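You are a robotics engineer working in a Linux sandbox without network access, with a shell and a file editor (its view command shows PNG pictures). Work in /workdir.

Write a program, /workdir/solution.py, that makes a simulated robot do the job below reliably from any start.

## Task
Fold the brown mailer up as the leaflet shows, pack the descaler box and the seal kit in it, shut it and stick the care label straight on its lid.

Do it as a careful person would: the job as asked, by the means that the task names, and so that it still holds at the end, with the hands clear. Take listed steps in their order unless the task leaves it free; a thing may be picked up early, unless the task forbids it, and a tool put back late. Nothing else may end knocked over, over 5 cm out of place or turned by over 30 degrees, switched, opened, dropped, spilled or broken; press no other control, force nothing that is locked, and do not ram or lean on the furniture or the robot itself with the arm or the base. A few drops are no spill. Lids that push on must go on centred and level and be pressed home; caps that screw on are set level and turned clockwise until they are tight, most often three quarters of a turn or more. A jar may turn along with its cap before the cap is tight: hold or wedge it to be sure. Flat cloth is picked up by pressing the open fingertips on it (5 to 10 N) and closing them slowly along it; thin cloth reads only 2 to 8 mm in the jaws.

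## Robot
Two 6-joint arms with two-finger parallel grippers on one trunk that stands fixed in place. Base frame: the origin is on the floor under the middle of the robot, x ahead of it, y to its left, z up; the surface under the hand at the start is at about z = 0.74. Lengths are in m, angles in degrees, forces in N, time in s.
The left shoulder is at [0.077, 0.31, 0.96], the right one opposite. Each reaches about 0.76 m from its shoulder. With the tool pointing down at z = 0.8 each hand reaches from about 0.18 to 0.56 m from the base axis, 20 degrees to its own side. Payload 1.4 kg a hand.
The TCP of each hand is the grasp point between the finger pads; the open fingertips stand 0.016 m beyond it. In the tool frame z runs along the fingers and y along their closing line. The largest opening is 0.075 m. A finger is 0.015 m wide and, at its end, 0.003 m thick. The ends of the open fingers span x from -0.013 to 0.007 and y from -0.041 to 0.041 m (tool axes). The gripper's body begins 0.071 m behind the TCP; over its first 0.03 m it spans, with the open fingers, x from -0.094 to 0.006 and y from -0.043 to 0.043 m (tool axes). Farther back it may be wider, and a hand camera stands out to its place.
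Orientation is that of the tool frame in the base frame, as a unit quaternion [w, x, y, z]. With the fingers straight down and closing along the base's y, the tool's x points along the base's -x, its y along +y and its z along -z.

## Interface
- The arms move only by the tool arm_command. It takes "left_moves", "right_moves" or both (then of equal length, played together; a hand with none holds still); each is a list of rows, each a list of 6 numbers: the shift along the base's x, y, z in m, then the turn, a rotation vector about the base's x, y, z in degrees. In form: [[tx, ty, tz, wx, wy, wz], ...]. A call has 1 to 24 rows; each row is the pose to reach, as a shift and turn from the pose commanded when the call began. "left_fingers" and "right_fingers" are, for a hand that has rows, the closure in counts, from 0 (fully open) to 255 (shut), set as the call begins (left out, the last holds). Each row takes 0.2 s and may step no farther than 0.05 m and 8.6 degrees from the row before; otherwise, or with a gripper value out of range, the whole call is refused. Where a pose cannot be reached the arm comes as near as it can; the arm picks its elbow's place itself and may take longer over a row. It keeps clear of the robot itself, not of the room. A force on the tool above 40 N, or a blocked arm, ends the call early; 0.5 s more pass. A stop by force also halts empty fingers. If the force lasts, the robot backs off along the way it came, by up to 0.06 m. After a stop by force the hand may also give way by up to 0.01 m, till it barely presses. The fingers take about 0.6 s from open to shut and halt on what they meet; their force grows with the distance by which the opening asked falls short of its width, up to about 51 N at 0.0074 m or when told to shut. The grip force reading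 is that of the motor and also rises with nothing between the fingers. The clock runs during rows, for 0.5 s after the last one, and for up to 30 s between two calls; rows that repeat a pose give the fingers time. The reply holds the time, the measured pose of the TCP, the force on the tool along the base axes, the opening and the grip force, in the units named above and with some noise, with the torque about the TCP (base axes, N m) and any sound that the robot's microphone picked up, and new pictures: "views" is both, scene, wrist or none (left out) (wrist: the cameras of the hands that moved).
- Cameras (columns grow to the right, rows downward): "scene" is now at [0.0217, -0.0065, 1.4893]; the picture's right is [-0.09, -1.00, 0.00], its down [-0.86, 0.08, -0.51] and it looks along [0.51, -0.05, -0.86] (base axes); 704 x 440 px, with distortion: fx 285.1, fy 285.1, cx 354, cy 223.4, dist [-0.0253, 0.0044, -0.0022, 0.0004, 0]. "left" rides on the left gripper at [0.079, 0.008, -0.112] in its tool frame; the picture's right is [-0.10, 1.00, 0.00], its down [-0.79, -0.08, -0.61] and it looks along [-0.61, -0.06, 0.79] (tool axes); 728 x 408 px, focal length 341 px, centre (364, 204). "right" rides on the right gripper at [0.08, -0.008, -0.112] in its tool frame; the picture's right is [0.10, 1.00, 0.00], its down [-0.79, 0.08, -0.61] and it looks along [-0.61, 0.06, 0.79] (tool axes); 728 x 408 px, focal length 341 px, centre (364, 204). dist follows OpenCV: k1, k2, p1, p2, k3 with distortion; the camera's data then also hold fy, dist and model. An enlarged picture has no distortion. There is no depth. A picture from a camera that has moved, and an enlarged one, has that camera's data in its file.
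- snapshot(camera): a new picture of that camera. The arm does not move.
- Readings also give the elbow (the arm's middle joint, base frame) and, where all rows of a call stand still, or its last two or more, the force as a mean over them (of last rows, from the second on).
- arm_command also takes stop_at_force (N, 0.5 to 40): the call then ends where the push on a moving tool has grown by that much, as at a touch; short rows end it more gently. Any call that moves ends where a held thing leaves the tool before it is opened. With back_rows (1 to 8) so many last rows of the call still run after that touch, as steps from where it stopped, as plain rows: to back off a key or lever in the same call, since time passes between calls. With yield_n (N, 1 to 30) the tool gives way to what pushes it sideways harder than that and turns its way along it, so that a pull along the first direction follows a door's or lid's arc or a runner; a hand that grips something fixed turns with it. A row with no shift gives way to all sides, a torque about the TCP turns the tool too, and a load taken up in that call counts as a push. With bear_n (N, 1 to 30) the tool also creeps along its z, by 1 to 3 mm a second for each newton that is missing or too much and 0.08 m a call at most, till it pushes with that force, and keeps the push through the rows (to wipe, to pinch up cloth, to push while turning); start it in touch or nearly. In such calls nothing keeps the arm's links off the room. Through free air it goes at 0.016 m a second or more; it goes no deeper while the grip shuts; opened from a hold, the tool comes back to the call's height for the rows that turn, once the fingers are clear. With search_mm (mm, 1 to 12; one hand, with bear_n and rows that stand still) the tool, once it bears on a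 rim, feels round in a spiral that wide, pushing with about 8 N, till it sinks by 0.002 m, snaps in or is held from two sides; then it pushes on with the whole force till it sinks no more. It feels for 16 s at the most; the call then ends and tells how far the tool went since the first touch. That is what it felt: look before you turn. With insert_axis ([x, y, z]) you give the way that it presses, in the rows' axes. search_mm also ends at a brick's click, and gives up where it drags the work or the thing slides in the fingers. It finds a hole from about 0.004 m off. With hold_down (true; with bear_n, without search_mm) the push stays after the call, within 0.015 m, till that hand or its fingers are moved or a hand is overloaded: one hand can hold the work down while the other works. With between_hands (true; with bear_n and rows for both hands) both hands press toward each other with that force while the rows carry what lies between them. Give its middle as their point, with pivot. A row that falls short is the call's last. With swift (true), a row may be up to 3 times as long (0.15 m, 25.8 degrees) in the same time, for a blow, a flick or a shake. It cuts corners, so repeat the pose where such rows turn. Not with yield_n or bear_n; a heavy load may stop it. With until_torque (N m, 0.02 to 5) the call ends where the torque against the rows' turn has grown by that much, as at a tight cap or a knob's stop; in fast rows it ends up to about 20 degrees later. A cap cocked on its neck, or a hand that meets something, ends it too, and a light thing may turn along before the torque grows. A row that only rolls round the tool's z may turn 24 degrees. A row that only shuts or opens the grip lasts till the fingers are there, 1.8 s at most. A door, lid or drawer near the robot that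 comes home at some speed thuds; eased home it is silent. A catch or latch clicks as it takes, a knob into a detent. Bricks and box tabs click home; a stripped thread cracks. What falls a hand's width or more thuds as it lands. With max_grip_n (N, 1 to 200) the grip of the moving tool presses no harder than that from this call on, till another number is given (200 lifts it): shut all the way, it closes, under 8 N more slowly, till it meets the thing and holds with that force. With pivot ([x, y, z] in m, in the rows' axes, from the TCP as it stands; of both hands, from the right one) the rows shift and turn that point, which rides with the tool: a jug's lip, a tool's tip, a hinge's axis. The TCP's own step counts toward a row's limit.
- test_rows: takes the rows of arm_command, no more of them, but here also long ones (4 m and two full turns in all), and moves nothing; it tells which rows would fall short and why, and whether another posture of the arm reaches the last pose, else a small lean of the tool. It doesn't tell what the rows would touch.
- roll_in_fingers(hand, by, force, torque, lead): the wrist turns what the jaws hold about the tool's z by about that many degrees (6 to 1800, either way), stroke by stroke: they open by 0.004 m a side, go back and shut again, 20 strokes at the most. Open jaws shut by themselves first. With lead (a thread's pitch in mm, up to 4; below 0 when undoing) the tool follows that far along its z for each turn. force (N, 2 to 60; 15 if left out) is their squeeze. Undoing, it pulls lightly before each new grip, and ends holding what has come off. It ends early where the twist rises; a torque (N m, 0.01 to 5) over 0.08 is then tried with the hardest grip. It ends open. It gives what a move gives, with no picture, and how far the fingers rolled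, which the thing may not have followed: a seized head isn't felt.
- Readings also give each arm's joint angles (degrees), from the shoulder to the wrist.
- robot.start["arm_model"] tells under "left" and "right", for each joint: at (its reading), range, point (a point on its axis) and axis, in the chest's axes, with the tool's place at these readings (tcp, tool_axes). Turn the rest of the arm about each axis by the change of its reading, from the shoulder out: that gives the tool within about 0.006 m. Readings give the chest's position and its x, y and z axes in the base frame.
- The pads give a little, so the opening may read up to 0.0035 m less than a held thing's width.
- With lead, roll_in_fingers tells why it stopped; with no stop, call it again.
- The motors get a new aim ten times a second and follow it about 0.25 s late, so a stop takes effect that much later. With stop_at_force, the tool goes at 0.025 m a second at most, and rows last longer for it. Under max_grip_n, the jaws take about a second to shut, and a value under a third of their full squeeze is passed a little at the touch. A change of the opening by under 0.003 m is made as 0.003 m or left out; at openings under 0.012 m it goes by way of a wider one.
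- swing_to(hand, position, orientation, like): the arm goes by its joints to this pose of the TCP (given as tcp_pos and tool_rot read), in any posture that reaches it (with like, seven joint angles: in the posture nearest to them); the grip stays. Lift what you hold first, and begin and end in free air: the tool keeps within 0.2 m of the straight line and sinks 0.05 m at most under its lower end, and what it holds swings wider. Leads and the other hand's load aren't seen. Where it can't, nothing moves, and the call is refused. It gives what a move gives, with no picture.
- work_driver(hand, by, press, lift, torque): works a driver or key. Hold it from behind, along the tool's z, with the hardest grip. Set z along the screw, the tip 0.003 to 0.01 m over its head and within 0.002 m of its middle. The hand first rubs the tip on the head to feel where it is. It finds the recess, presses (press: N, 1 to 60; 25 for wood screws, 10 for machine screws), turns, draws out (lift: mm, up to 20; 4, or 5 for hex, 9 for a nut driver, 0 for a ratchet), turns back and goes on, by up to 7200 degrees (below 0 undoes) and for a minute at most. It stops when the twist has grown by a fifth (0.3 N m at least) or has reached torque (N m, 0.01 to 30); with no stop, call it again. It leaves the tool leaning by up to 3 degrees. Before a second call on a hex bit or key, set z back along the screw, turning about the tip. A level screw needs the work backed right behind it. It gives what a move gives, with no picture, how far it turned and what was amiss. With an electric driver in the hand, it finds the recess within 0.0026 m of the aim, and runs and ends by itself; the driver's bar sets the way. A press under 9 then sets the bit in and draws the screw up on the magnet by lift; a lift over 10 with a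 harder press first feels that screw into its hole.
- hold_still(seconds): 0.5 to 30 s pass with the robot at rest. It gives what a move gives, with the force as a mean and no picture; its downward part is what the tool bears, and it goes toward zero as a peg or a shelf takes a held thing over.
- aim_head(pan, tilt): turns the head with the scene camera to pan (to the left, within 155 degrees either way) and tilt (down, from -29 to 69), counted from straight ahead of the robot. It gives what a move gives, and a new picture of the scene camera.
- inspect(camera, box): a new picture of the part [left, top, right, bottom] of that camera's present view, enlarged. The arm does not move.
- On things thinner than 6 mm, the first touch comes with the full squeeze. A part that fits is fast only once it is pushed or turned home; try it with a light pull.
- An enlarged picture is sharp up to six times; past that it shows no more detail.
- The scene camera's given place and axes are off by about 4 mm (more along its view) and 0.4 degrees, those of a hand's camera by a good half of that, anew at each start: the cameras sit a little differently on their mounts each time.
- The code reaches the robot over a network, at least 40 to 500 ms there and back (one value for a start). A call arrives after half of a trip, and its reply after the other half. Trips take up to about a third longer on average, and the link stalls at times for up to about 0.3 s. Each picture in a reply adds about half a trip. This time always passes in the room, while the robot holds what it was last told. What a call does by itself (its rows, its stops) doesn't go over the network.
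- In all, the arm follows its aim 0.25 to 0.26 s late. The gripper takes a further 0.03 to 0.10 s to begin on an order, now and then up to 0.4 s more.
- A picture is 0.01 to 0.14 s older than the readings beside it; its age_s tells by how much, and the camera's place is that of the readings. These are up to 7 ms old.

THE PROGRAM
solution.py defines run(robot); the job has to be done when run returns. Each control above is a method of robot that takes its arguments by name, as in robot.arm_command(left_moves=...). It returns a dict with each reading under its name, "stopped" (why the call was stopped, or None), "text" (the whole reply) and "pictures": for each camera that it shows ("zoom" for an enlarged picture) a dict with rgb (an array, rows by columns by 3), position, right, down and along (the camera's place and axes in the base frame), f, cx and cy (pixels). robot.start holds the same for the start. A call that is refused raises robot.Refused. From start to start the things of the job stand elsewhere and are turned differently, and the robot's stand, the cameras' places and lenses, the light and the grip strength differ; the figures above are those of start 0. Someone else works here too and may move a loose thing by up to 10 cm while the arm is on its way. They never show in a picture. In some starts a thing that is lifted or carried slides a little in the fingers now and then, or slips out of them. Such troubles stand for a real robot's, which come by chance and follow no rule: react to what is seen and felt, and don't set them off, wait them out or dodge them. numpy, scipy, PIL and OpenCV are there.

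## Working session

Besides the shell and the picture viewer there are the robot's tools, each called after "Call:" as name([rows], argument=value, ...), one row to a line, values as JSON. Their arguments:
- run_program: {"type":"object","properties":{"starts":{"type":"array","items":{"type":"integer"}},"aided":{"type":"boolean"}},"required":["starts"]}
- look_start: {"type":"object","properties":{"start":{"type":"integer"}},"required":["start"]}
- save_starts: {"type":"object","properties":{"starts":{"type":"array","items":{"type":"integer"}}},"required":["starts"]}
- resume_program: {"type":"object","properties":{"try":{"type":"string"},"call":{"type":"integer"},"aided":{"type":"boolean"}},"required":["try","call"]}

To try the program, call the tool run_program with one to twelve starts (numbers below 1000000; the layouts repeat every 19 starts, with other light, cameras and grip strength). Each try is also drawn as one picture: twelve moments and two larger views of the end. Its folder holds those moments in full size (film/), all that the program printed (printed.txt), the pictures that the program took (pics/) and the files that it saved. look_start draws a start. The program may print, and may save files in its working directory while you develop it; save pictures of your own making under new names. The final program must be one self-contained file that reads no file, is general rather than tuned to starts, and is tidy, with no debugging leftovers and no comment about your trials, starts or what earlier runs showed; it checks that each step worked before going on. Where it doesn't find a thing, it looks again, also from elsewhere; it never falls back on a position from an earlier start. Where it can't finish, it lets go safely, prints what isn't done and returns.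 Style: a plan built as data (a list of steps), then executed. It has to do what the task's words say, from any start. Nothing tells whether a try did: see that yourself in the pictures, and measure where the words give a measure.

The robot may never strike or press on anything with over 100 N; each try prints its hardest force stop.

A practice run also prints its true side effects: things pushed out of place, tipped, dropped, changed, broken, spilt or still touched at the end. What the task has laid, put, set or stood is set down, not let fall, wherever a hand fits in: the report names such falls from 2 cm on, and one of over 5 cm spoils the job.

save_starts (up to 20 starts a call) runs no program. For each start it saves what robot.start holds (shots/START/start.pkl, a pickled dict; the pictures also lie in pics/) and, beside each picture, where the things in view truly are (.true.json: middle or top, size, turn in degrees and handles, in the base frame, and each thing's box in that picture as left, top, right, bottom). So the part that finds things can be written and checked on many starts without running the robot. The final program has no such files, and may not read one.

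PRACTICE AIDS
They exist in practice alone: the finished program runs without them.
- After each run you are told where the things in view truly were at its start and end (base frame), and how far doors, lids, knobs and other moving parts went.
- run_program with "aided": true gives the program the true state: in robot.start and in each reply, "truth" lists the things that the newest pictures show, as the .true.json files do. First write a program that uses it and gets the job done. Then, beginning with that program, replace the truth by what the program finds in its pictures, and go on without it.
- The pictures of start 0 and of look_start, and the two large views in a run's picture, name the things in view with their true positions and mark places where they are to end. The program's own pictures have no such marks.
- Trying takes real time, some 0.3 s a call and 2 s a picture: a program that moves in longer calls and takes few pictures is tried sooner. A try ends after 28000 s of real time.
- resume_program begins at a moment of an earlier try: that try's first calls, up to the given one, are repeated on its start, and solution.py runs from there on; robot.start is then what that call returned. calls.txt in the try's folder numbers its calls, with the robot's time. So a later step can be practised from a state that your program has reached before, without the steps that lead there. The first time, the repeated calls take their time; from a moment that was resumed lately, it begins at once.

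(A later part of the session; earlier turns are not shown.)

```bash
cd /workdir; ls; wc src/*; cat mk.sh; ls runs | tail -20
```

```text
__pycache__
b.sh
exp
last.sh
lib
mk.sh
pics
runs
scratch
shots
solution.py
src
start0
tools
   216   1034   8228 src/a_geometry.py
   138    935   7592 src/b_arm.py
   206   1164  10139 src/c_motion.py
   294   1693  14330 src/d_vision.py
   447   3186  23560 src/e_moves.py
   191   1260  10743 src/f_room.py
   370   2002  18845 src/g_job.py
   103   1064   8805 src/z_dev.py
  1965  12338 102242 total
#!/bin/bash
# mk.sh [resume.pkl] [from] [until] [experiment.py]  -> development solution.py
cd /workdir; cat src/[a-y]_*.py src/z_dev.py > solution.py
python3 - "$1" "$2" "$3" >> solution.py <<'P'
import sys; print(f"RESUME, FROM, UNTIL, PAD = {sys.argv[1]!r}, {sys.argv[2]!r}, {sys.argv[3]!r}, {__import__("os").environ.get("PAD", 0)}")
P
[ -n "$4" ] && cat "$4" >> solution.py
python3 -c "exec(open('/workdir/solution.py').read())"
078_start9
079_start0
080_start0
081_start0
082_start0
083_start0
084_start0
084_start1
084_start2
084_start4
085_start1
086_start1
087_start1
088_start0
088_start10
088_start4
088_start6
088_start7
088_start8
089_start8
```

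```bash
cd /workdir; cat src/g_job.py; cat src/z_dev.py
```

```text
# ---------------------------------------------------------------- the job

PARKED = Way((470, 270, 190), aim())
TABLE_AREA = grid([190, 780], [-560, 560], [0])
ANYWHERE = vec(450, 0, BOARD.height), 650
HEAD_AIMS = (0, 60), (-15, 55), (15, 55), (0, 68)
PINKNESS = {"descaler box": -1, "seal kit": 1}
# Postures from which a hand camera looks at the blank: yaw, tilt, lean and the camera's height.
VIEWS = ((0, 15, -10, 240), (60, 35, 5, 220), (20, 0, -25, 200), (100, 10, -25, 210), (-30, 30, 0, 210),
         (130, 25, 10, 220), (80, -15, 0, 210), (30, -10, 15, 220), (0, 40, -20, 190), (90, 35, -15, 200),
         (-40, 15, -20, 200), (45, 20, -30, 200))


class Job:
    def __init__(self, robot):
        self.rig = Rig(robot)
        self.head = self.scene = self.table = self.room = self.goods = self.frame = self.holder = None
        self.scene_error, self.angles, self.locked = np.zeros(6), {}, set()

    # Looking

    def zoom(self, points):
        pixels, size = self.scene.project(points), self.scene.rgb.shape[1::-1]
        box = np.clip([pixels.min(0) - 6, pixels.max(0) + 6], 0, size).astype(int).ravel().tolist()
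        return View.of(self.rig.call("inspect", camera="scene", box=box)["pictures"]["zoom"]).moved(self.scene_error)

    def close_up(self, frame, *angle_sets):
        corners = np.vstack([face for angles in angle_sets for face in mailer_faces(frame, angles)])
        return self.zoom(np.vstack([corners + shift for shift in grid([-15, 15], [-15, 15], [0])]))

    def park(self, *sides):
        for side in sides or HAND:
            tcp, tool, _ = self.rig.state(side, AHEAD)
            if tcp[2] < 125:
                self.rig.play([move(side, [110])], AHEAD)
            self.rig.travel(side, PARKED, AHEAD)

    def look(self, aims=()):
        """Measures where the mailer lies and how the creases stand that were meant to move; seeks it if it has been moved."""
        expected = {**self.angles, **{name: aims[name].usual for name in aims}}
        for _ in range(4):
            before, view = self.frame, self.close_up(self.frame, self.angles, expected)
            self.frame, angles, fill = find_mailer(view, self.table, self.room.on_table, before, expected, list(aims), self.locked)
            if fill < .2:
                self.frame = find_moved_mailer(self.zoom(TABLE_AREA), self.table, self.room.on_table, before, self.angles)
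            elif self.frame.gap_to(before) < 15:
                self.angles = angles
                return
        raise Trouble("the mailer is not to be seen")

    def aim_head(self, pan, tilt):
        if self.head != (pan, tilt):
            self.head = pan, tilt
            self.scene = View.of(self.rig.call("aim_head", pan=pan, tilt=tilt)["pictures"]["scene"])
            self.table = table_hue(self.scene)

    def survey(self):
        """Finds the blank and everything that stands about it."""
        self.park()
        for head in HEAD_AIMS:
            self.aim_head(*head)
            wide = self.zoom(TABLE_AREA)
            blank = find_blank(wide, self.table)
            if blank.share > .45:
                break
        else:
            raise Trouble("the blank is not to be seen")
        self.frame = blank.frame
        self.map_room(wide)
        self.look()

    def map_room(self, view):
        found = [find_goods(view, self.table, pinkness, *ANYWHERE) for pinkness in PINKNESS.values()]
        self.goods, label = [each.frame for each in found if each.share > .35], find_label(view, self.table)
        self.room = Room(view, self.table, mailer_faces(self.frame, self.angles), self.goods, label.frame if label.share > .6 else None)

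    def seek(self, what, find, least_share):
        """Looks over the table for a thing, and again with the head turned where it is not found."""
        home = self.head
        for head in (home, *HEAD_AIMS):
            self.aim_head(*head)
            found = find(self.zoom(TABLE_AREA))
            if found.share > least_share:
                self.aim_head(*home)
                return found.frame
            self.park()
        raise Trouble(f"the {what} is not to be seen")

    def hand_view(self, side):
        return self.rig.arms[side].true_view(self.rig.hand_view(side), self.rig.read_joints(side))

    def true_up_scene_camera(self):
        """The blank's known shape tells how the scene camera is tilted."""
        view = self.close_up(self.frame, {})
        fit = fit_rim(lit_warmth(view), .06, lambda values: (view.moved(values[3:]), mailer_faces(Frame(*values[:3]), {})),
                      np.r_[self.frame.pose, np.zeros(6)], vec(50, 50, 10, 3, 3, 4, .3, .3, .3), (4, 3))
        self.scene_error = fit.values[3:]
        self.survey()

    def calibrate(self, count):
        """Each hand camera looks at the blank from several sides, which shows where the hand truly is."""
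        for side in HAND:
            arm = self.rig.arms[side]
            for _ in range(3):
                before, errors, sightings = self.frame, arm.errors, list(arm.sightings)
                self.sight_blank(side, count)
                self.park(side)
                self.look()
                if self.frame.gap_to(before) < 2 and len(arm.sightings) - len(sightings) >= count / 2:
                    break
                arm.errors, arm.sightings = errors, sightings
                self.survey()
            else:
                raise Trouble(f"the {HAND[side]} hand camera does not show the blank")

    def sight_blank(self, side, count):
        arm, seen = self.rig.arms[side], 0
        middle = AHEAD.into(self.frame.out(BLANK_MIDDLE)) * (side, 1, 1)
        for *posture, height in VIEWS:
            tool = aim(*posture)
            sight_line = tool @ (-.35, 0, .94)
            tip = middle + sight_line * height / sight_line[2] - tool @ (80, 0, -128)
            ways = [Way(tip + shift, tool) for shift in ((0, 0, 0), (30, -25, 0), (60, -50, 0), (0, 30, 0))]
            ways = [way for way in ways if self.room.hand_margins(arm, poses_of([move(side, [way])], side), AHEAD).min() > 8]
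            if ways and seen < count:
                self.rig.travel(side, ways[0], AHEAD)
                seen += arm.sight(self.rig.hand_view(side), self.rig.read_joints(side), mailer_faces(self.frame, {}))

    # Bringing the blank within reach

    def free_blank(self):
        """Where the board with the goods lies on the blank, it is pushed just off it."""
        arms, shoved = self.rig.arms, 0
        while len(self.goods) == 2:
            edge, distance = way_off_blank(board_under(self.goods), self.frame)
            print('board', edge.pose, distance)
            if distance < 9 or shoved + distance > 45:
                return
            shove = min((shove_board(distance, yaw, lean) for yaw in (0, 90) for lean in (0, -12, -24)),
                        key=lambda moves: self.room.hand_strain(arms, moves, edge, True))
            pin = min((pin_down(RIGHT, AHEAD.into(self.frame.out((u, v, 0))), lean) for u, v in ((0, 0), (60, 0), (110, 0), (40, 130))
                       for lean in (0, -22)), key=lambda moves: self.room.hand_strain(arms, moves, AHEAD))
            self.rig.go_and_play(pin[:2], AHEAD)
            self.rig.go_and_play(shove, edge)
            self.rig.play(pin[2:], AHEAD)
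            shoved += distance
            self.survey()

    def slide(self):
        arms, poses = self.rig.arms, folding_poses()

        def good_enough():
            now, best = (self.room.work_strain(arms, poses, frame) for frame in (self.frame, goal))
            return now < 1.2 * best + .2 or self.frame.gap_to(goal) < 5

        for _ in range(3):
            goal = self.room.work_place(arms, poses, self.frame)
            if good_enough():
                return
            for _ in range(10):
                before, path = self.frame, self.room.slide_path(self.frame, goal)
                path = path[:max(2, sum(before.gap_to(frame) < 70 for frame in path))]
                self.rig.go_and_play(self.room.best_stroke(arms, path), AHEAD)
                self.frame = path[-1]
                self.look()
                if good_enough() or self.frame.gap_to(before) < 2:
                    break
            self.survey()

    def take_places(self):
        for side in HAND:
            self.rig.travel(side, resting(), self.frame)

    # Folding

    def hold(self, side, hold):
        """Has one hand hold the mailer down, or none."""
        if self.holder == (side, hold):
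            return
        self.release()
        if hold:
            self.holder = side, hold
            self.rig.play(hold_down(side, hold), self.frame)
        self.look()

    def release(self):
        if self.holder:
            self.rig.play(let_go(*self.holder), self.frame)
            self.holder = None

    def fold(self, side, script, hold, aims):
        """One hand works on the card while the other holds it, till its creases stand within their aims."""
        if script is pry_front and self.room.front_overhang(self.frame) > 0:
            script = lift_overhanging_front
        for _ in range(3):
            self.hold(-side, hold)
            self.rig.play(script(side), self.frame)
            self.look(aims)
            amiss = [name for name, aim in aims.items() if not aim.least <= self.angles[name] <= aim.most]
            if not amiss:
                return
        raise Trouble(f"the {amiss[0]} does not stay where it was folded")

    def roll(self, side):
        """Rolls a side wall over the ears until its tab is heard to click home."""
        self.hold(-side, IN_TRAY)
        clicks = self.rig.clicks
        self.rig.play(roll_side_wall(side), self.frame)
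        for grip in (10, 15, 15, 22):
            self.rig.play(drag_side_wall(side, grip), self.frame)
            if self.rig.clicks > clicks:
                break
            self.release()
        self.rig.play(leave_side_wall(side), self.frame)
        if self.rig.clicks == clicks:
            raise Trouble("its tab does not click into the floor")
        self.lock(["front wall", "back wall"] + [part(name, side) for name in SIDE_WALL])
        self.look()

    def lock(self, creases):
        self.locked.update(creases)
        self.angles.update(dict.fromkeys(creases, 90))

    # Packing

    def lies_in_tray(self, name):
        """Where one of the goods lies in the tray, in the mailer's frame, if it does."""
        view = self.close_up(self.frame, self.angles)
        front_wall = dict(zip(PANELS, mailer_faces(self.frame, self.angles)))["front wall"]
        found = find_goods(view, self.table, PINKNESS[name], self.frame.origin + 2 * HALF_CARD * Z, 70,
                           hidden=cv2.dilate(cover(view, [front_wall]), np.ones((7, 7))))
        return self.frame.into(found.frame.origin) if found.share > .25 else None

    def pack(self, name, u):
        self.hold(RIGHT, None)
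        for _ in range(4):
            if not self.pick_up(name):
                continue
            self.rig.play(bring_goods(LEFT, u), self.frame)
            self.rig.play(put_goods(LEFT, u), self.frame)
            self.look()
            place = self.lies_in_tray(name)
            print(name, 'in tray at', place)
            if place is not None:
                return
        raise Trouble(f"the {name} could not be put into the tray")

    def pick_up(self, name):
        def awkwardness(frame, lean):
            return self.room.hand_strain(self.rig.arms, take_goods(LEFT, BOARD.height, lean), frame, True) + lean / 20

        self.park(LEFT)
        goods = self.seek(name, lambda view: find_goods(view, self.table, PINKNESS[name], *ANYWHERE), .35)
        frame, lean = min(((goods.shifted(0, 0, way), lean) for way in (90, -90) for lean in (-33, -27, -21)),
                          key=lambda choice: awkwardness(*choice))
        self.rig.go_and_play([move(LEFT, [over_goods(100, lean), over_goods(45, lean)], 66)], frame)
        found = find_goods(self.hand_view(LEFT), self.table, PINKNESS[name], frame.origin + BOARD.height * Z, 40, 6)
        print(name, lean, round(found.share, 2), round(found.bottom, 1), found.frame and found.frame.pose - frame.pose)
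        if found.share < .4 or np.linalg.norm(found.frame.origin - frame.origin) > 25:
            return False
        frame = Frame(*found.frame.origin[:2], frame.yaw + wrap(found.frame.yaw + 90 - frame.yaw, 180))
        self.rig.play(take_goods(LEFT, BOARD.height * (found.bottom > 2), lean), frame)
        return self.rig.opening(LEFT) > 40

    # Labelling

    def stick_label(self):
        self.hold(LEFT, None)
        for _ in range(4):
            self.park()
            label = self.seek("care label", lambda view: find_label(view, self.table), .65)
            grip, place = self.room.label_grip_and_place(self.rig.arms, label, self.frame)
            print('label', label.pose, grip, place.pose)
            if self.frame.gap_to(place) > 8:
                self.rig.go_and_play(carrying(self.frame, place), self.frame)
                self.frame = place
                self.park()
                self.look()
            if self.peel_label(grip, label):
                self.rig.go_and_play(grip.lay(LABEL_ON_LID), self.frame)
                self.park(RIGHT)
                return
        raise Trouble("the label could not be taken off its feeder")

    def peel_label(self, grip, label):
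        self.rig.go_and_play(grip.approach(FEEDER.height * Z), label)
        found = refind_label(self.hand_view(RIGHT), label, FEEDER.height, 5)
        print('near label', found.frame.pose - label.pose, found[1:])
        if found.share < .45 or found.frame.gap_to(label) > 20:
            self.rig.play([move(RIGHT, [140])], label)
            return False
        self.rig.play(grip.peel(found.bottom * Z), found.frame)
        left = refind_label(self.hand_view(RIGHT), found.frame, found.bottom, 1)
        print('left', left.share)
        return left.share < .5 or left.frame.gap_to(found.frame) > 10

    def press_label(self):
        def label_on_lid():
            self.look()
            found = refind_label(self.close_up(self.frame, self.angles), self.frame.shifted(*LABEL_ON_LID[:2]), LABEL_ON_LID[2], .1)
            at, askew = self.frame.into(found.frame.origin) + LABEL_ON_LID[2] * Z, wrap(found.frame.yaw - self.frame.yaw)
            print('on lid', at, askew, found.share)
            if found.share < .4 or abs(askew) > 6 or (np.abs(at[:2]) > (35, 22)).any():
                raise Trouble("the label does not lie straight on the lid")
            return at

        self.rig.play(press_label(LEFT, label_on_lid()), self.frame)
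        label_on_lid()


SIDE_WALL = ("front ear", "back ear", "outer wall", "wall top", "inner wall")
Step = namedtuple("Step", "task action arguments", defaults=((),))
Aim = namedtuple("Aim", "least usual most")


def folding(task, side, script, hold, aims):
    """A fold by one hand; aims give the least, the usual and the greatest angle for the creases that move."""
    return Step(task, Job.fold, (side, script, hold, {name if name in PANELS else part(name, side): Aim(*aim) for name, aim in aims.items()}))


def folding_poses():
    """Every pose that the folds take the hands through."""
    moves = [each for side in HAND for each in roll_side_wall(side) + hold_down(side, IN_TRAY)]
    moves += put_goods(LEFT, -28) + put_goods(LEFT, 28)
    for step in PLAN:
        if step.action is Job.fold:
            side, script, hold, _ = step.arguments
            moves += script(side) + hold_down(-side, hold)
    return {side: poses_of(moves, side) for side in HAND}


ANY = (-90, 0, 200)
PLAN = [
    Step("find the blank", Job.survey),
    Step("true up the scene camera", Job.true_up_scene_camera),
    Step("measure the arms roughly", Job.calibrate, (4,)),
    Step("free the blank", Job.free_blank),
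    Step("slide the blank to where both hands reach it", Job.slide),
    Step("measure the arms", Job.calibrate, (8,)),
    Step("bring the hands to the blank", Job.take_places),
    folding("pry up the left side flap", LEFT, pry_side, ON_FLOOR, {"inner wall": (8, 14, 40)}),
    folding("pry up the right side flap", RIGHT, pry_side, ON_FLOOR, {"inner wall": (8, 14, 40)}),
    folding("pry up the front wall", RIGHT, pry_front, ON_FLOOR, {"front wall": (8, 16, 40)}),
    folding("pry up the right lid wing", RIGHT, pry_wing, ON_FLOOR, {"lid wing": (8, 14, 40)}),
    folding("raise the lid", RIGHT, raise_lid, BEFORE_LID, {"back wall": (10, 34, 60)}),
    folding("fold up the back wall", RIGHT, crease_back_wall, ON_OUTER_WALL,
            {"back wall": (65, 90, 110), "lid": ANY, "lid wing": (-90, 27, 90), "left back ear": (-90, -15, 90), "right back ear": (-90, -15, 90)}),
    folding("straighten the right lid wing", RIGHT, straighten_wing, ON_OUTER_WALL, {"lid wing": (-25, -8, 8), "back wall": (50, 90, 110), "lid": ANY}),
    folding("fold up the front wall", RIGHT, crease_front_wall, ON_OUTER_WALL, {"front wall": (70, 90, 110), "left front ear": (-90, -20, 90), "right front ear": (-90, -20, 90)}),
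    folding("fold in the right back ear", RIGHT, fold_back_ear, ON_OUTER_WALL, {"back ear": (70, 95, 130), "back wall": (50, 78, 110)}),
    folding("fold in the right front ear", RIGHT, fold_front_ear, ON_OUTER_WALL, {"front ear": (70, 95, 130), "front wall": (50, 84, 110)}),
    folding("fold in the left back ear", LEFT, fold_back_ear, ON_OUTER_WALL, {"back ear": (70, 95, 130), "back wall": (50, 78, 110)}),
    folding("fold in the left front ear", LEFT, fold_front_ear, ON_OUTER_WALL, {"front ear": (70, 95, 130), "front wall": (50, 84, 110)}),
    folding("set the back wall upright", LEFT, right_back_wall, ON_OUTER_WALL, {"back wall": (50, 87, 110), "lid": ANY}),
    Step("roll the left side wall", Job.roll, (LEFT,)),
    Step("roll the right side wall", Job.roll, (RIGHT,)),
    Step("pack the descaler box", Job.pack, ("descaler box", -28)),
    Step("pack the seal kit", Job.pack, ("seal kit", 28)),
    folding("turn the left lid wing forward", LEFT, start_wing, ON_WALL_TOP, {"lid wing": (30, 54, 125), "lid": ANY}),
    folding("fold in the left lid wing", LEFT, fold_wing, ON_WALL_TOP, {"lid wing": (80, 97, 125), "lid": ANY}),
    folding("turn the right lid wing forward", RIGHT, start_wing, ON_WALL_TOP, {"lid wing": (30, 54, 125), "lid": ANY}),
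    folding("fold in the right lid wing", RIGHT, fold_wing, ON_WALL_TOP, {"lid wing": (80, 97, 125), "lid": ANY}),
    folding("crease the tuck flap", RIGHT, crease_tuck_flap, ON_WALL_TOP, {"tuck flap": (20, 44, 90), "lid": ANY}),
    folding("shut the lid", RIGHT, shut_lid, ON_WALL_TOP, {"lid": (85, 90, 100), "tuck flap": (72, 90, 200)}),
    Step("stick the label on the lid", Job.stick_label),
    Step("press the label on", Job.press_label),
    Step("take the hands away", Job.park),
]


# ---- development harness
import pickle, time, traceback, os
np.set_printoptions(precision=1, suppress=True, linewidth=200)
SHORT = lambda n: ''.join(w[0] for w in n.split()) if ' ' in n else n
DEV = dict(calls=0, looks=[], t0=time.time(), log=[], step='')
def T(rig): return {t['name']: t for t in rig.reply_any.get('truth') or []} if hasattr(rig, 'reply_any') else {}
_call = Rig.call
def call(self, name, **k):
    DEV['calls'] += 1; r = _call(self, name, **k); self.reply_any = {'truth': r.get('truth')} if name != 'test_rows' else getattr(self, 'reply_any', {})
    extra = name != 'test_rows' and [l for l in r.get('text', '').split('\n') if re.search('heard|short|reach|meet|leant|stopped in', l)]
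    if name == 'test_rows' and 'would fall short' in r['text']: print(' (eased)', end='')
    if extra: print('   !', DEV['calls'], ' / '.join(extra)[:230])
    DEV['log'].append((DEV['calls'], DEV['step'], name, {a: b for a, b in k.items() if 'moves' not in a}, {a: b for a, b in r.items() if a not in ('pictures',)}, {s: self.arms[s].true_pose(self.read_joints(s)) for s in HAND}, {s: self.arms[s].true_pose(self.joints[s]) for s in HAND}))
    for t in r.get('truth') or []:
        if 'centre' in t and not t['name'].startswith('brown mailer ') and t['name'] in ('brown mailer', 'seal kit', 'descaler box', 'care label', 'care set board', 'label feeder'):
            c = np.array(t['centre']) * 1000; o = DEV.setdefault('where', {}).get(t['name']); DEV['where'][t['name']] = c; DEV.setdefault('first', {}).setdefault(t['name'], c); DEV.setdefault('last', {})[t['name']] = t
            near = min(np.linalg.norm(self.reading(s)[0] + TABLE_TOP - c) for s in HAND)
            if o is not None and np.linalg.norm(c - o) > 8 and (t['name'] in ('care set board', 'label feeder') or near > 40) and not ('slide' in DEV['step'] and t['name'] == 'brown mailer' and name == 'arm_command' and len(k) > 3): DEV.setdefault('moved', []).append(f"#{DEV['calls']} {t['name']} {(c - o).round()} near {near:.0f} in {DEV['step']}")
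    DEV.setdefault('angles', {}).update(true_angles(T(self)))
    return r
Rig.call = call
def true_angles(t):
    a = {n: t['brown mailer ' + n] for n in PANELS if 'brown mailer ' + n in t}
    return {n: v['now'] for n, v in a.items() if 'now' in v}
_fm = find_mailer
def find_mailer(view, table, on_table, frame, expected, loose, locked):
    t0 = time.time(); out = _fm(view, table, on_table, frame, expected, loose, locked); t = T(DEV['job'].rig); ta = DEV.get('angles', {}); m = t.get('brown mailer')
    e = vec(*(out[0].origin[:2] - np.array(m['centre'][:2]) * 1000), wrap(out[0].yaw - m['yaw'])) if m else None
    print(f"  #{DEV['calls']} {out[0].pose} e{e} s{out[2]:.2f}", ' '.join(f"{SHORT(n)}={out[1].get(n, 0):.0f}/{ta.get(n, np.nan):.0f}" for n in PANELS if n in loose or abs(ta.get(n, out[1].get(n, 0)) - out[1].get(n, 0)) > (13 if 'inner' in n or 'top' in n else 6)))
    DEV['looks'].append(dict(call=DEV['calls'], step=DEV['step'], view=tuple(view), table=table, frame=frame.pose, expected=expected, former=dict(DEV['job'].angles), loose=loose, locked=set(locked), truth=t, out=(out[0].pose, out[1], out[2])))
    return out
_Room = Room.__init__
def room_init(self, view, table, mailer, goods, label):
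    goods = list(goods); _Room(self, view, table, mailer, goods, label)
    DEV.setdefault('rooms', []).append(dict(view=tuple(view), table=table, frame=DEV['job'].frame.pose, goods=[g.pose for g in goods], label=label and label.pose, truth=T(DEV['job'].rig)))
Room.__init__ = room_init
_wp = Room.work_place
def work_place(self, arms, poses, now):
    g = _wp(self, arms, poses, now); print('  goal', g.pose, self.blank_margins(g), *(self.hand_margins(arms[s], poses[s], g) for s in HAND), f'{self.work_strain(arms, poses, g):.2f} now {self.work_strain(arms, poses, now):.2f}'); return g
Room.work_place = work_place
_sight = Arm.sight
def sight(self, view, joints, faces):
    before = self.true_pose(joints)[0]; b = self.true_view(view, joints); ok = _sight(self, view, joints, faces)
    if ok: s = self.sightings[-1]; a = self.true_view(view, joints); d = lambda v: np.linalg.norm(s.place + s.axes @ v.axes.T @ (before - v.place) - before); print(f' cal {d(b):.1f}>{d(a):.1f}', end='')
    else: print(' cal X', end='')
    return ok
Arm.sight = sight
def plain(o):
    if isinstance(o, tuple) and hasattr(o, '_fields'): return ('NT', type(o).__name__, [plain(v) for v in o])
    if isinstance(o, (list, tuple)): return type(o)(plain(v) for v in o)
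    if isinstance(o, dict): return {k: plain(v) for k, v in o.items()}
    if type(o).__name__ in ('Job', 'Rig', 'Arm', 'Room', 'Frame'): return ('OB', type(o).__name__, {k: plain(v) for k, v in o.__dict__.items() if k not in ('robot', 'reply')})
    return o
def unplain(o):
    if isinstance(o, tuple) and len(o) == 3 and isinstance(o[0], str) and o[0] == 'NT': return globals()[o[1]](*map(unplain, o[2]))
    if isinstance(o, tuple) and len(o) == 3 and isinstance(o[0], str) and o[0] == 'OB': c = globals()[o[1]]; x = c.__new__(c); x.__dict__.update(unplain(o[2])); return x
    if isinstance(o, (list, tuple)): return type(o)(unplain(v) for v in o)
    if isinstance(o, dict): return {k: unplain(v) for k, v in o.items()}
    return o
def tr(job, *names):
    t = T(job.rig); return ' '.join(f"{n[:4]} {job.frame.into(np.array(t[n]['centre']) * 1000 - TABLE_TOP).round()} y{wrap(t[n]['yaw'] - job.frame.yaw):.0f} t{t[n]['tilt']}" for n in names or ('seal kit', 'descaler box', 'care label') if n in t)
def keep(job, tag, side=None, names=()):
    v = job.hand_view(side) if side else job.close_up(job.frame, job.angles); a = job.rig.arms[side or 1]
    pickle.dump(dict(view=tuple(v), truth=T(job.rig), frame=job.frame.pose, table=job.table, pose=a.true_pose(job.rig.read_joints(side or 1))), open(f'k_{tag}.pkl', 'wb'))
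    print(' #', DEV['calls'], tag, tr(job, *names), 'w', round(job.rig.opening(-1), 1), round(job.rig.opening(1), 1))
def stepwise(job, moves, frame=None, tag=None, every=0):
    frame = frame or job.frame; n = 0
    for m in moves:
        (side, ways), = m.ways.items()
        for k, w in enumerate(ways):
            job.rig.play([m._replace(ways={side: [w]}, wait=m.wait * (k == len(ways) - 1))], frame); n += 1
            if every and n % every == 0: keep(job, f'{tag}{n}'); keep(job, f'{tag}{n}h', side)
def dump(job, tag): pickle.dump((DEV['step'], DEV['calls'], plain(job)), open(f"{tag}_{DEV['calls']}.pkl", 'wb'))
def steps(job, first, last):
    for s in PLAN[[first in s.task for s in PLAN].index(True):[last in s.task for s in PLAN].index(True) + 1]:
        DEV['step'] = s.task; print(s.task); s.action(job, *s.arguments)
def run(robot):
    first = 0
    if RESUME:
        task, DEV['calls'], job = pickle.load(open('/workdir/runs/' + RESUME, 'rb')); job = unplain(job); job.rig.robot, job.rig.reply = robot, robot.start
        first = [s.task for s in PLAN].index(FROM or task) + (not FROM)
        job.__dict__ = {**Job(robot).__dict__, **job.__dict__}; job.rig.__dict__ = {**Rig(robot).__dict__, **job.rig.__dict__}
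    else: job = Job(robot)
    DEV['job'] = job; end = 'DONE'
    try:
        if 'experiment' in globals(): experiment(job); return
        for n, step in list(enumerate(PLAN))[first:]:
            DEV['step'] = step.task; print(f'\n[{n}] {step.task}', end=''); step.action(job, *step.arguments)
            pickle.dump((step.task, DEV['calls'], plain(job)), open(f"s{n:02d}_{DEV['calls']}.pkl", 'wb'))
            if UNTIL and UNTIL in step.task: break
    except Trouble as e: end = f'TROUBLE in [{n}] {DEV["step"]}: {e}' if 'experiment' not in globals() else f'TROUBLE {e}'
    except Exception: end = 'CRASH ' + traceback.format_exc()[-700:]
    finally:
        pickle.dump((DEV['step'], DEV['calls'], plain(job)), open(f"end_{DEV['calls']}.pkl", 'wb'))
        for l in DEV['looks'] + DEV.get('rooms', []): l['view'] = (cv2.imencode('.png', l['view'][0])[1],) + l['view'][1:]
        pickle.dump({k: DEV.get(k) for k in ('looks', 'rooms', 'log')}, open('dev.pkl', 'wb'))
        print('MOVED', *DEV.get('moved', []), sep='\n  ')
        L = DEV.get('last', {}); summary = ''
        if 'brown mailer' in L:
            m = L['brown mailer']; F = Frame(*np.array(m['centre'][:2]) * 1000, m['yaw'])
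            summary = f'box {F.pose} ' + ' '.join(f"{n[:4]} {F.into(np.array(L[n]['centre']) * 1000 - TABLE_TOP).round()} y{wrap(L[n]['yaw'] - F.yaw):.0f} t{L[n]['tilt']}" for n in ('seal kit', 'descaler box', 'care label') if n in L)
            summary += ' ' + ' '.join(f'{SHORT(n)}={v:.0f}' for n, v in DEV['angles'].items() if abs(v - 90) > 3.5 and abs(v) > 2)
        print('\n' + '=' * PAD + '\n', end, 'calls', DEV['calls'], 'real', round(time.time() - DEV['t0']), 'sim', job.rig.reply['t'], 'clicks', job.rig.clicks, summary)
```

```bash
cd /workdir; cat src/f_room.py; cat src/c_motion.py
```

```text
# ---------------------------------------------------------------- room to work

MAP_X, MAP_Y, CELL = np.arange(100, 900, 4), np.arange(-700, 700, 4), 4
TRUNK_FRONT, TRUNK_TOP = 172, 105
GRIPPER = FINGERTIP + vec(*[(x, way * half, -back) for way in (1, -1) for x, half, back in (
    (0, 3, 0), (-20, 6, 16), (-45, 14, 46), (-75, 21, 64), (7, 23, 71), (-94, 43, 80), (-45, 43, 87), (7, 43, 87),
    (-94, 43, 117), (7, 43, 117), (58, 25, 107), (100, 25, 107), (100, 25, 150))])
BLANK_RIM = np.vstack([edge_blends([BLANK], 9)[0] @ BLANK, BLANK])
Poses = namedtuple("Poses", "tcp tool point")


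def signed_distance(mask):
    """Distance to a region of the map, below zero inside it."""
    return CELL * (distance_transform_edt(~mask) - distance_transform_edt(mask))


def strain(margins):
    """Grows steeply as margins, in mm, run out."""
    margins = np.asarray(margins)
    return np.where(margins > 0, np.exp(-np.abs(margins) / 8), 1 - margins / 4).sum()


def poses_of(moves, side):
    """The waypoints of one hand in these moves."""
    ways = [way for each in moves for way in each.ways.get(side, []) if isinstance(way, Way)]
    at, tool, _, point = map(np.array, zip(*(for_hand(way, side) for way in ways)))
    return Poses(at - apply(tool, point), tool, point)


class Room:
    """Where the table ends and where things stand on it."""

    def __init__(self, view, table, mailer, goods, label):
        seen, cells = hues(view, table), grid(MAP_X, MAP_Y, [0])

        def on_map(mask):
            return np.uint8(view.sample(np.float32(mask), view.project(cells)) > .5).reshape(len(MAP_X), len(MAP_Y))

        def near(frame, half_length, half_width):
            return (np.abs(frame.into(cells)[:, :2]) < (half_length, half_width)).all(1).reshape(bare.shape)

        bare = on_map(bare_table(seen))
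        top = np.maximum.accumulate(outline(bare, 500)) > 0
        self.to_edge = signed_distance(~top)
        things = (self.to_edge > 8) & (bare == 0) & (cv2.dilate(on_map(cover(view, mailer)), np.ones((3, 3))) == 0)
        things = cv2.morphologyEx(np.uint8(things), cv2.MORPH_OPEN, np.ones((3, 3))) > 0
        if label:
            things |= near(label, LABEL.length / 2, LABEL.width / 2)
        low = np.any([near(frame, 70, 60) for frame in goods] + [np.zeros_like(things)], 0)
        self.to_things, self.to_tall_things = signed_distance(things), signed_distance(things & ~low)

    @staticmethod
    def read(distances, points):
        cells = (points[..., :2] - (MAP_X[0], MAP_Y[0])) / CELL
        return map_coordinates(distances, np.moveaxis(cells, -1, 0), order=1, mode="nearest")

    def on_table(self, points):
        return self.read(self.to_edge, points) > 3

    def hand_margins(self, arm, poses, frame):
        """What these poses leave to the joints' limits, the trunk, low things and tall things."""
        tcp, tool = frame.out(poses.tcp), frame.axes @ poses.tool
        joints = arm.joints_for(tcp, tool)
        # The robot keeps clear of its trunk by where it reads the hand to be.
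        body, read_body = (at[:, None] + GRIPPER @ axes.transpose(0, 2, 1) for at, axes in ((tcp, tool), arm.forward(joints)))
        read_body = np.where(np.isnan(read_body), body, read_body)
        body[:, :2] += apply(tool, poses.point - FINGERTIP)[:, None]
        height = body[..., 2]
        return vec(arm.margin(joints).min(),
                   np.maximum(read_body[..., 0] - TRUNK_FRONT, read_body[..., 2] - TRUNK_TOP).min(),
                   np.maximum(self.read(self.to_things, body) - 6, height - 30).min(),
                   np.maximum(self.read(self.to_tall_things, body) - 8, height - 80).min())

    def front_overhang(self, frame):
        """How far the front wall's edge stands out over the table's, where it is lifted."""
        return -self.read(self.to_edge, frame.out([FRONT_FLAP.pad(0, 0).at]))[0]

    def blank_margins(self, frame):
        overhang = self.front_overhang(frame)
        return vec(self.read(self.to_things, frame.out(BLANK_RIM)).min() - 6,
                   self.read(self.to_edge, frame.out(vec((-205, -25, 0), (205, -25, 0), (-80, -46, 0), (80, -46, 0)))).min(),
                   max(-overhang - 6, overhang - 8))

    def hand_strain(self, arms, moves, frame, reaching_for_a_thing=False):
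        sides = {side for each in moves for side in each.ways}
        return sum(strain(self.hand_margins(arms[side], poses_of(moves, side), frame)[:2 if reaching_for_a_thing else 4])
                   for side in sides)

    def work_strain(self, arms, poses, frame):
        return strain(np.concatenate([self.blank_margins(frame)] + [self.hand_margins(arms[side], poses[side], frame) for side in HAND]))

    def work_place(self, arms, poses, now):
        """Where the blank should lie for the hands to fold it."""
        def score(pose):
            return -self.work_strain(arms, poses, Frame(*pose)) - now.gap_to(Frame(*pose)) / 1000

        seeds = sorted(grid([375, 405], np.arange(-120, 81, 40), [-100, -90, -80]), key=score)[-3:]
        return Frame(*max((climb(score, seed, (2, 3, 1)) for seed in seeds), key=lambda found: found[1])[0])

    def slide_path(self, start, goal):
        """Poses close together along which the blank slides past the things on the table."""
        first, last = (frame.shifted(*BLANK_MIDDLE[:2]).pose for frame in (start, goal))
        shares, knots = np.linspace(0, 1, 25), np.linspace(0, 1, 5)

        def along(vias, end):
            return np.column_stack([np.interp(shares, knots, column) for column in np.vstack([first, vias.reshape(3, 3), end]).T])

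        def score(vias, end):
            poses = along(vias, end)
            rims = poses[:, None] * (1, 1, 0) + (BLANK_RIM - BLANK_MIDDLE) @ turn(Z, poses[:, 2]).transpose(0, 2, 1)
            strains = [strain([things, edge - 70]) for things, edge in
                       zip(self.read(self.to_things, rims).min(1), self.read(self.to_edge, poses))]
            steps = np.linalg.norm(np.diff(poses, axis=0) * (1, 1, 2), axis=1)
            return -steps @ (1 + np.convolve(strains, (1, 1), "valid")) - steps @ steps / 20

        turning = wrap(last[2] - first[2])
        ends = [vec(*last[:2], first[2] + each) for each in (turning, turning - 360 * np.sign(turning)) if abs(each) < 260]
        vias, _, end = max(((*climb(lambda vias: score(vias, end), np.linspace(first, end, 5)[1:4].ravel(), (3, 3, 2) * 3), end)
                            for end in ends), key=lambda found: found[1])
        return [Frame(*pose).shifted(*-BLANK_MIDDLE[:2]) for pose in along(vias, end)]

    def best_stroke(self, arms, path):
        """The way of dragging the blank along a path that leaves the hands the most room."""
        def stroke_strain(spots, leans):
            tracks = np.array([frame.out(spots) for frame in path])
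            margins = [(tracks[:, 1, 1] - tracks[:, 0, 1]).min() - 150, self.read(self.to_edge, tracks).min() - 10]
            moves = dragging(path, spots, leans)
            hands = [self.hand_margins(arms[side], poses_of(moves, side), AHEAD) for side in HAND]
            return strain(np.concatenate([margins, *hands])) - sum(leans) / 500 - np.ptp(tracks[len(path) // 2, :, 1]) / 1000

        pairs = ((110, 0), (-110, 0)), ((0, -70), (0, 160)), ((110, -10), (-50, 140)), ((-110, -10), (50, 140))
        choices = [(vec((*pair[way], 2.5), (*pair[1 - way], 2.5)), leans) for pair in pairs for way in (0, 1)
                   for leans in ((0, 0), (0, -22), (-22, 0), (-22, -22))]
        return dragging(path, *min(choices, key=lambda choice: stroke_strain(*choice)))

    def label_grip_and_place(self, arms, label, now):
        """The grip on the label and the place of the shut mailer that leave the hands the most room."""
        def peel_strain(grip):
            moves = grip.approach(FEEDER.height * Z) + grip.peel(FEEDER.height * Z)
            return self.hand_strain(arms, moves, label, True) + grip.slope / 40 + abs(grip.swing) / 200

        def best_place(grip):
            moves = grip.lay(LABEL_ON_LID) + press_label(LEFT, LABEL_ON_LID)
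            poses = {side: poses_of(moves, side) for side in HAND}

            def score(pose):
                goal = Frame(*pose)
                rim = goal.out(grid(np.linspace(-81, 81, 7), [-47, 47], [0]))
                margins = [self.hand_margins(arms[side], poses[side], goal) for side in HAND]
                margins.append([self.read(self.to_things, rim).min() - 10, self.read(self.to_edge, rim).min() - 10])
                return -strain(np.concatenate(margins)) - self.hand_strain(arms, carrying(now, goal), now) - now.gap_to(goal) / 500

            pose, top = climb(score, now.pose + (25, 0, 20), (4, 4, 2))
            return top - peel_strain(grip), grip, Frame(*pose)

        grips = sorted((LabelGrip(swing, slope) for swing in (-15, 0, 15, 30, 45) for slope in (35, 40, 46)), key=peel_strain)
        return max(map(best_place, grips[:4]), key=lambda found: found[0])[1:]


def board_under(goods):
    first, second = (frame.origin for frame in goods)
    return Frame(*(first + second)[:2] / 2, heading(second - first))


def way_off_blank(board, blank):
    """The edge of the board to push on, and how far, to have it clear of the blank."""
    def distance(quarter):
        turned = board.shifted(0, 0, 90 * quarter)
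        half = (vec(BOARD.width, BOARD.length) if quarter % 2 else vec(BOARD.length, BOARD.width)) / 2
        rim = turned.into(blank.out(BLANK_RIM))[:, :2]
        in_the_way = rim[(np.abs(rim[:, 1]) < half[1] + 3) & (rim[:, 0] < half[0] + 7)]
        return turned.shifted(half[0], 0), half[0] + 7 - in_the_way[:, 0].min(initial=half[0] + 7)

    return min(map(distance, range(4)), key=lambda each: each[1])


def dragging(path, spots, leans):
    """Both hands press on spots of the blank and drag it along a path; in the frame AHEAD."""
    stages = {}
    for side, spot, lean in zip(HAND, spots, leans):
        tool = aim(0, 10, lean)
        track = np.array([AHEAD.into(frame.out(spot)) for frame in path]) * (side, 1, 1)
        track += (track - track[0]) * (.05 + 3 / max(np.linalg.norm(track[-1] - track[0]), 6))
        steps = np.gradient(track, axis=0)
        pulls = 2.5 * steps / max(np.linalg.norm(steps, axis=1).mean(), 10 / len(track)) - 3 * Z
        stages[side] = ([Way(track[0] + 90 * Z, tool)], [Way(track[0] + 6 * Z, tool)], [Way(track[0], tool), Way(track[0], tool, -3 * Z)],
                        [Way(at, tool, pull) for at, pull in zip(track, pulls)] + [Way(track[-1], tool, -Z), 30],
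                        [Way(track[-1] + (60, 0, 110), aim(0, 20, lean))])
    return [Move({side: stages[side][k] for side in HAND}, 0, step) for k, step in enumerate((25, 25, 3, 8, 25))]


# ---------------------------------------------------------------- motion

# A waypoint puts a point of the fingertips (touch, from their middle) at a place and pushes with a force.
# Waypoints are written for the right hand, and mirrored for the left. A plain number is a straight rise.
Way = namedtuple("Way", "at tool force touch", defaults=((0, 0, 0), (0, 0)))
Move = namedtuple("Move", "ways jaws step wait grip", defaults=(None, 25, 0, None))
Rows = namedtuple("Rows", "tcp tool force point")
POINTING_DOWN = np.diag([-1., 1, -1])
OPEN = 75


def aim(yaw=0, tilt=0, lean=0):
    """The tool pointing down, its camera yawed from the front to its own side, its top tilted outward
    and leant toward the lid."""
    return turn(Y, tilt) @ turn(X, -lean) @ turn(Z, 90 + yaw) @ POINTING_DOWN


def move(side, ways, jaws=None, **options):
    return Move({side: ways}, jaws, **options)


def for_hand(way, side):
    """A waypoint's place, tool, force and point of the tool, for one of the hands."""
    mirror = vec(side, 1, 1)
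    return (mirror * way.at, mirror[:, None] * way.tool * (1, side, 1), mirror * way.force,
            FINGERTIP + (way.touch[0], side * way.touch[1], 0))


def interpolate(state, ways, side, step, swivel=6):
    """Rows that lead from a state (TCP, tool, force) through the waypoints."""
    tcp, tool, force = state
    rows = []
    for way in ways:
        if isinstance(way, Way):
            at, to_tool, to_force, point = for_hand(way, side)
        else:
            point = FINGERTIP
            at, to_tool, to_force = (tcp + tool @ point) * (1, 1, 0) + way * Z, tool, np.zeros(3)
        start, swing = tcp + tool @ point, to_rotvec(to_tool @ tool.T)
        spans = (np.linalg.norm(at - start) / step, np.linalg.norm(swing) / swivel, np.linalg.norm(to_force - force) / 2.5)
        count = max(1, int(np.ceil(max(spans) - 1e-6)))
        share = np.arange(1, count + 1)[:, None] / count
        tools = from_rotvec(share * swing) @ tool
        rows.append((start + share * (at - start) - tools @ point, tools, force + share * (to_force - force),
                     np.tile(point, (count, 1))))
        tcp, tool, force = (values[-1] for values in rows[-1][:3])
    return Rows(*map(np.concatenate, zip(*rows)))


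def in_steps(start, poses):
    """The poses, with others put between wherever a step is longer than the robot takes."""
    steps = []
    for tcp, tool in poses:
        shift, swing = tcp - start[0], to_rotvec(tool @ start[1].T)
        count = int(max(np.linalg.norm(shift) / 49, np.linalg.norm(swing) / 8.5)) + 1
        steps += [(start[0] + shift * k / count, from_rotvec(swing * k / count) @ start[1]) for k in range(1, count + 1)]
        start = tcp, tool
    return steps


class Rig:
    """Drives both arms to true poses, allowing for their errors, friction and softness."""

    def __init__(self, robot):
        self.robot, self.reply = robot, robot.start
        self.arms = {side: Arm(side, robot.start) for side in HAND}
        self.commanded = {side: self.reading(side) for side in HAND}
        self.joints = {side: self.read_joints(side) for side in HAND}
        self.drift = {side: np.zeros(6) for side in HAND}
        self.force = {side: np.zeros(3) for side in HAND}
        self.misses = {side: [np.zeros(6)] * 3 for side in HAND}
        self.clicks = 0

    def call(self, name, **arguments):
        try:
            reply = getattr(self.robot, name)(**arguments)
        except self.robot.Refused as refusal:
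            raise Trouble(f"{name} was refused: {refusal}")
        if "left_tcp_pos" in reply:
            self.reply = reply
        self.clicks += len(re.findall(r"heard:.*click", reply.get("text", "")))
        return reply

    def reading(self, side):
        w, x, y, z = self.reply[f"{HAND[side]}_tool_rot"]
        return np.array(self.reply[f"{HAND[side]}_tcp_pos"]) * 1000 - TABLE_TOP, Rotation.from_quat([x, y, z, w]).as_matrix()

    def read_joints(self, side):
        return self.arms[side].inverse(*self.reading(side))

    def opening(self, side):
        return self.reply[f"{HAND[side]}_grip_width"] * 1000

    def state(self, side, frame):
        """Where the hand was last sent, in a frame."""
        tcp, tool = self.arms[side].true_pose(self.joints[side])
        return frame.into(tcp), frame.axes.T @ tool, self.force[side] @ frame.axes

    def hand_view(self, side):
        picture = self.call("snapshot", camera=HAND[side])["pictures"][HAND[side]]
        return View.of(picture)

    def play(self, moves, frame):
        for each in moves:
            tracks = {}
            for side, ways in each.ways.items():
                rows = interpolate(self.state(side, frame), ways, side, each.step)
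                joints = self.arms[side].joints_for(frame.out(rows.tcp), frame.axes @ rows.tool)
                if self.arms[side].margin(joints).min() < 0:
                    raise Trouble(f"the {HAND[side]} hand cannot reach that far")
                tracks[side] = joints, rows.force @ frame.axes.T, rows.point
            options = {} if each.grip is None else {"max_grip_n": each.grip}
            if each.jaws is not None:
                options.update({f"{HAND[side]}_fingers": round(255 * (1 - each.jaws / OPEN)) for side in tracks})
            self.send({side: self.commands(side, *track) for side, track in tracks.items()}, each.wait, options)
            for side in tracks:
                self.note_miss(side)

    def go_and_play(self, moves, frame):
        for side, ways in moves[0].ways.items():
            self.travel(side, ways[0], frame)
        self.play(moves, frame)

    def commands(self, side, joints, forces, points):
        """Poses to command so that the soft joints come to these angles and push with these forces."""
        arm, leads = self.arms[side], []
        for row in joints:
            self.drift[side] = np.clip(self.drift[side] + (row - self.joints[side]) / .15, -1, 1)
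            self.joints[side] = row
            leads.append(self.drift[side] * JOINT_FRICTION)
        aims = joints + leads - self.usual_miss(side)
        pushes = np.degrees(arm.torques(joints, forces, points) / JOINT_STIFFNESS)

        def poses(share):
            return list(zip(*arm.forward(np.clip(aims + share * pushes, arm.low + .3, arm.high - .3))))

        # A hard push aims far beyond the hand, and has to be eased where it would aim into the robot's trunk.
        hardest, share = np.linalg.norm(forces, axis=1).argmax(), 1
        while share * np.linalg.norm(forces[hardest]) > 8 and self.falls_short(side, poses(1.05 * share)[hardest]):
            share *= .88
        self.force[side] = share * forces[-1]
        return poses(share)

    def rows(self, side, poses):
        tcp0, tool0 = self.commanded[side]
        return {f"{HAND[side]}_moves": [[*map(float, (tcp - tcp0) / 1000), *map(float, to_rotvec(tool @ tool0.T))] for tcp, tool in poses]}

    def falls_short(self, side, pose):
        return "would fall short" in self.call("test_rows", **self.rows(side, [pose]))["text"]

    def usual_miss(self, side):
        return np.mean(self.misses[side][-40:], 0)

    def note_miss(self, side):
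        """Learns by how much the joints come to rest beside their aim in free air."""
        tcp, tool, force = self.state(side, AHEAD)
        miss = self.read_joints(side) - self.joints[side]
        if (tcp + tool @ FINGERTIP)[2] > 70 and not force.any() and np.abs(miss).max() < 2.5:
            self.misses[side].append(self.usual_miss(side) + np.clip(miss, -.7, .7))

    def send(self, tracks, wait=0, options=None):
        tracks = {side: in_steps(self.commanded[side], poses) for side, poses in tracks.items()}
        count = max(map(len, tracks.values())) + wait
        tracks = {side: poses + poses[-1:] * (count - len(poses)) for side, poses in tracks.items()}
        done = 0
        while done < count:
            arguments, before = dict(options or {}), dict(self.commanded)
            for side, poses in tracks.items():
                arguments.update(self.rows(side, poses[done:done + 24]))
            reply = self.call("arm_command", **arguments)
            self.commanded.update({side: poses[done:done + 24][-1] for side, poses in tracks.items()})
            stopped = reply["stopped"] or ""
            if "held thing" in stopped:
                # Such a stop leaves both hands commanded to where they stand, so both are sent on afresh.
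                done += int(re.search(r"row (\d+)", stopped)[1])
                self.commanded = {side: self.reading(side) for side in HAND}
                self.send({side: [tracks[side][done - 1] if side in tracks else before[side]] for side in HAND})
            elif stopped or re.search(r"short|out of reach|would meet", reply["text"]):
                self.start_from_readings()
                raise Trouble(stopped or "a hand fell short of its path")
            else:
                done += 24

    def start_from_readings(self):
        for side in HAND:
            self.commanded[side], self.joints[side] = self.reading(side), self.read_joints(side)
            self.drift[side], self.force[side] = np.zeros(6), np.zeros(3)

    def travel(self, side, way, frame):
        """Goes by the joints to a far pose, no lower than the lower end."""
        arm = self.arms[side]
        rows = interpolate(self.state(side, frame), [way], side, 1000, 360)
        start, end = self.joints[side], arm.joints_for(frame.out(rows.tcp[-1]), frame.axes @ rows.tool[-1])
        if arm.margin(end) < 0:
            raise Trouble(f"the {HAND[side]} hand cannot reach that far")
        joints = np.linspace(start, end, int(np.abs(end - start).max() / 4) + 3)
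        tcp, tool = arm.forward(joints)
        for lift in (1, .75, .5, .25, 0):
            raised = arm.inverse(tcp + lift * np.outer(np.maximum(tcp[[0, -1], 2].min() - tcp[:, 2], 0), Z), tool)
            if arm.margin(raised).min() >= 0:
                joints = raised
                break
        self.send({side: self.commands(side, joints[1:], np.zeros((len(joints) - 1, 3)), FINGERTIP)})
        self.note_miss(side)
```

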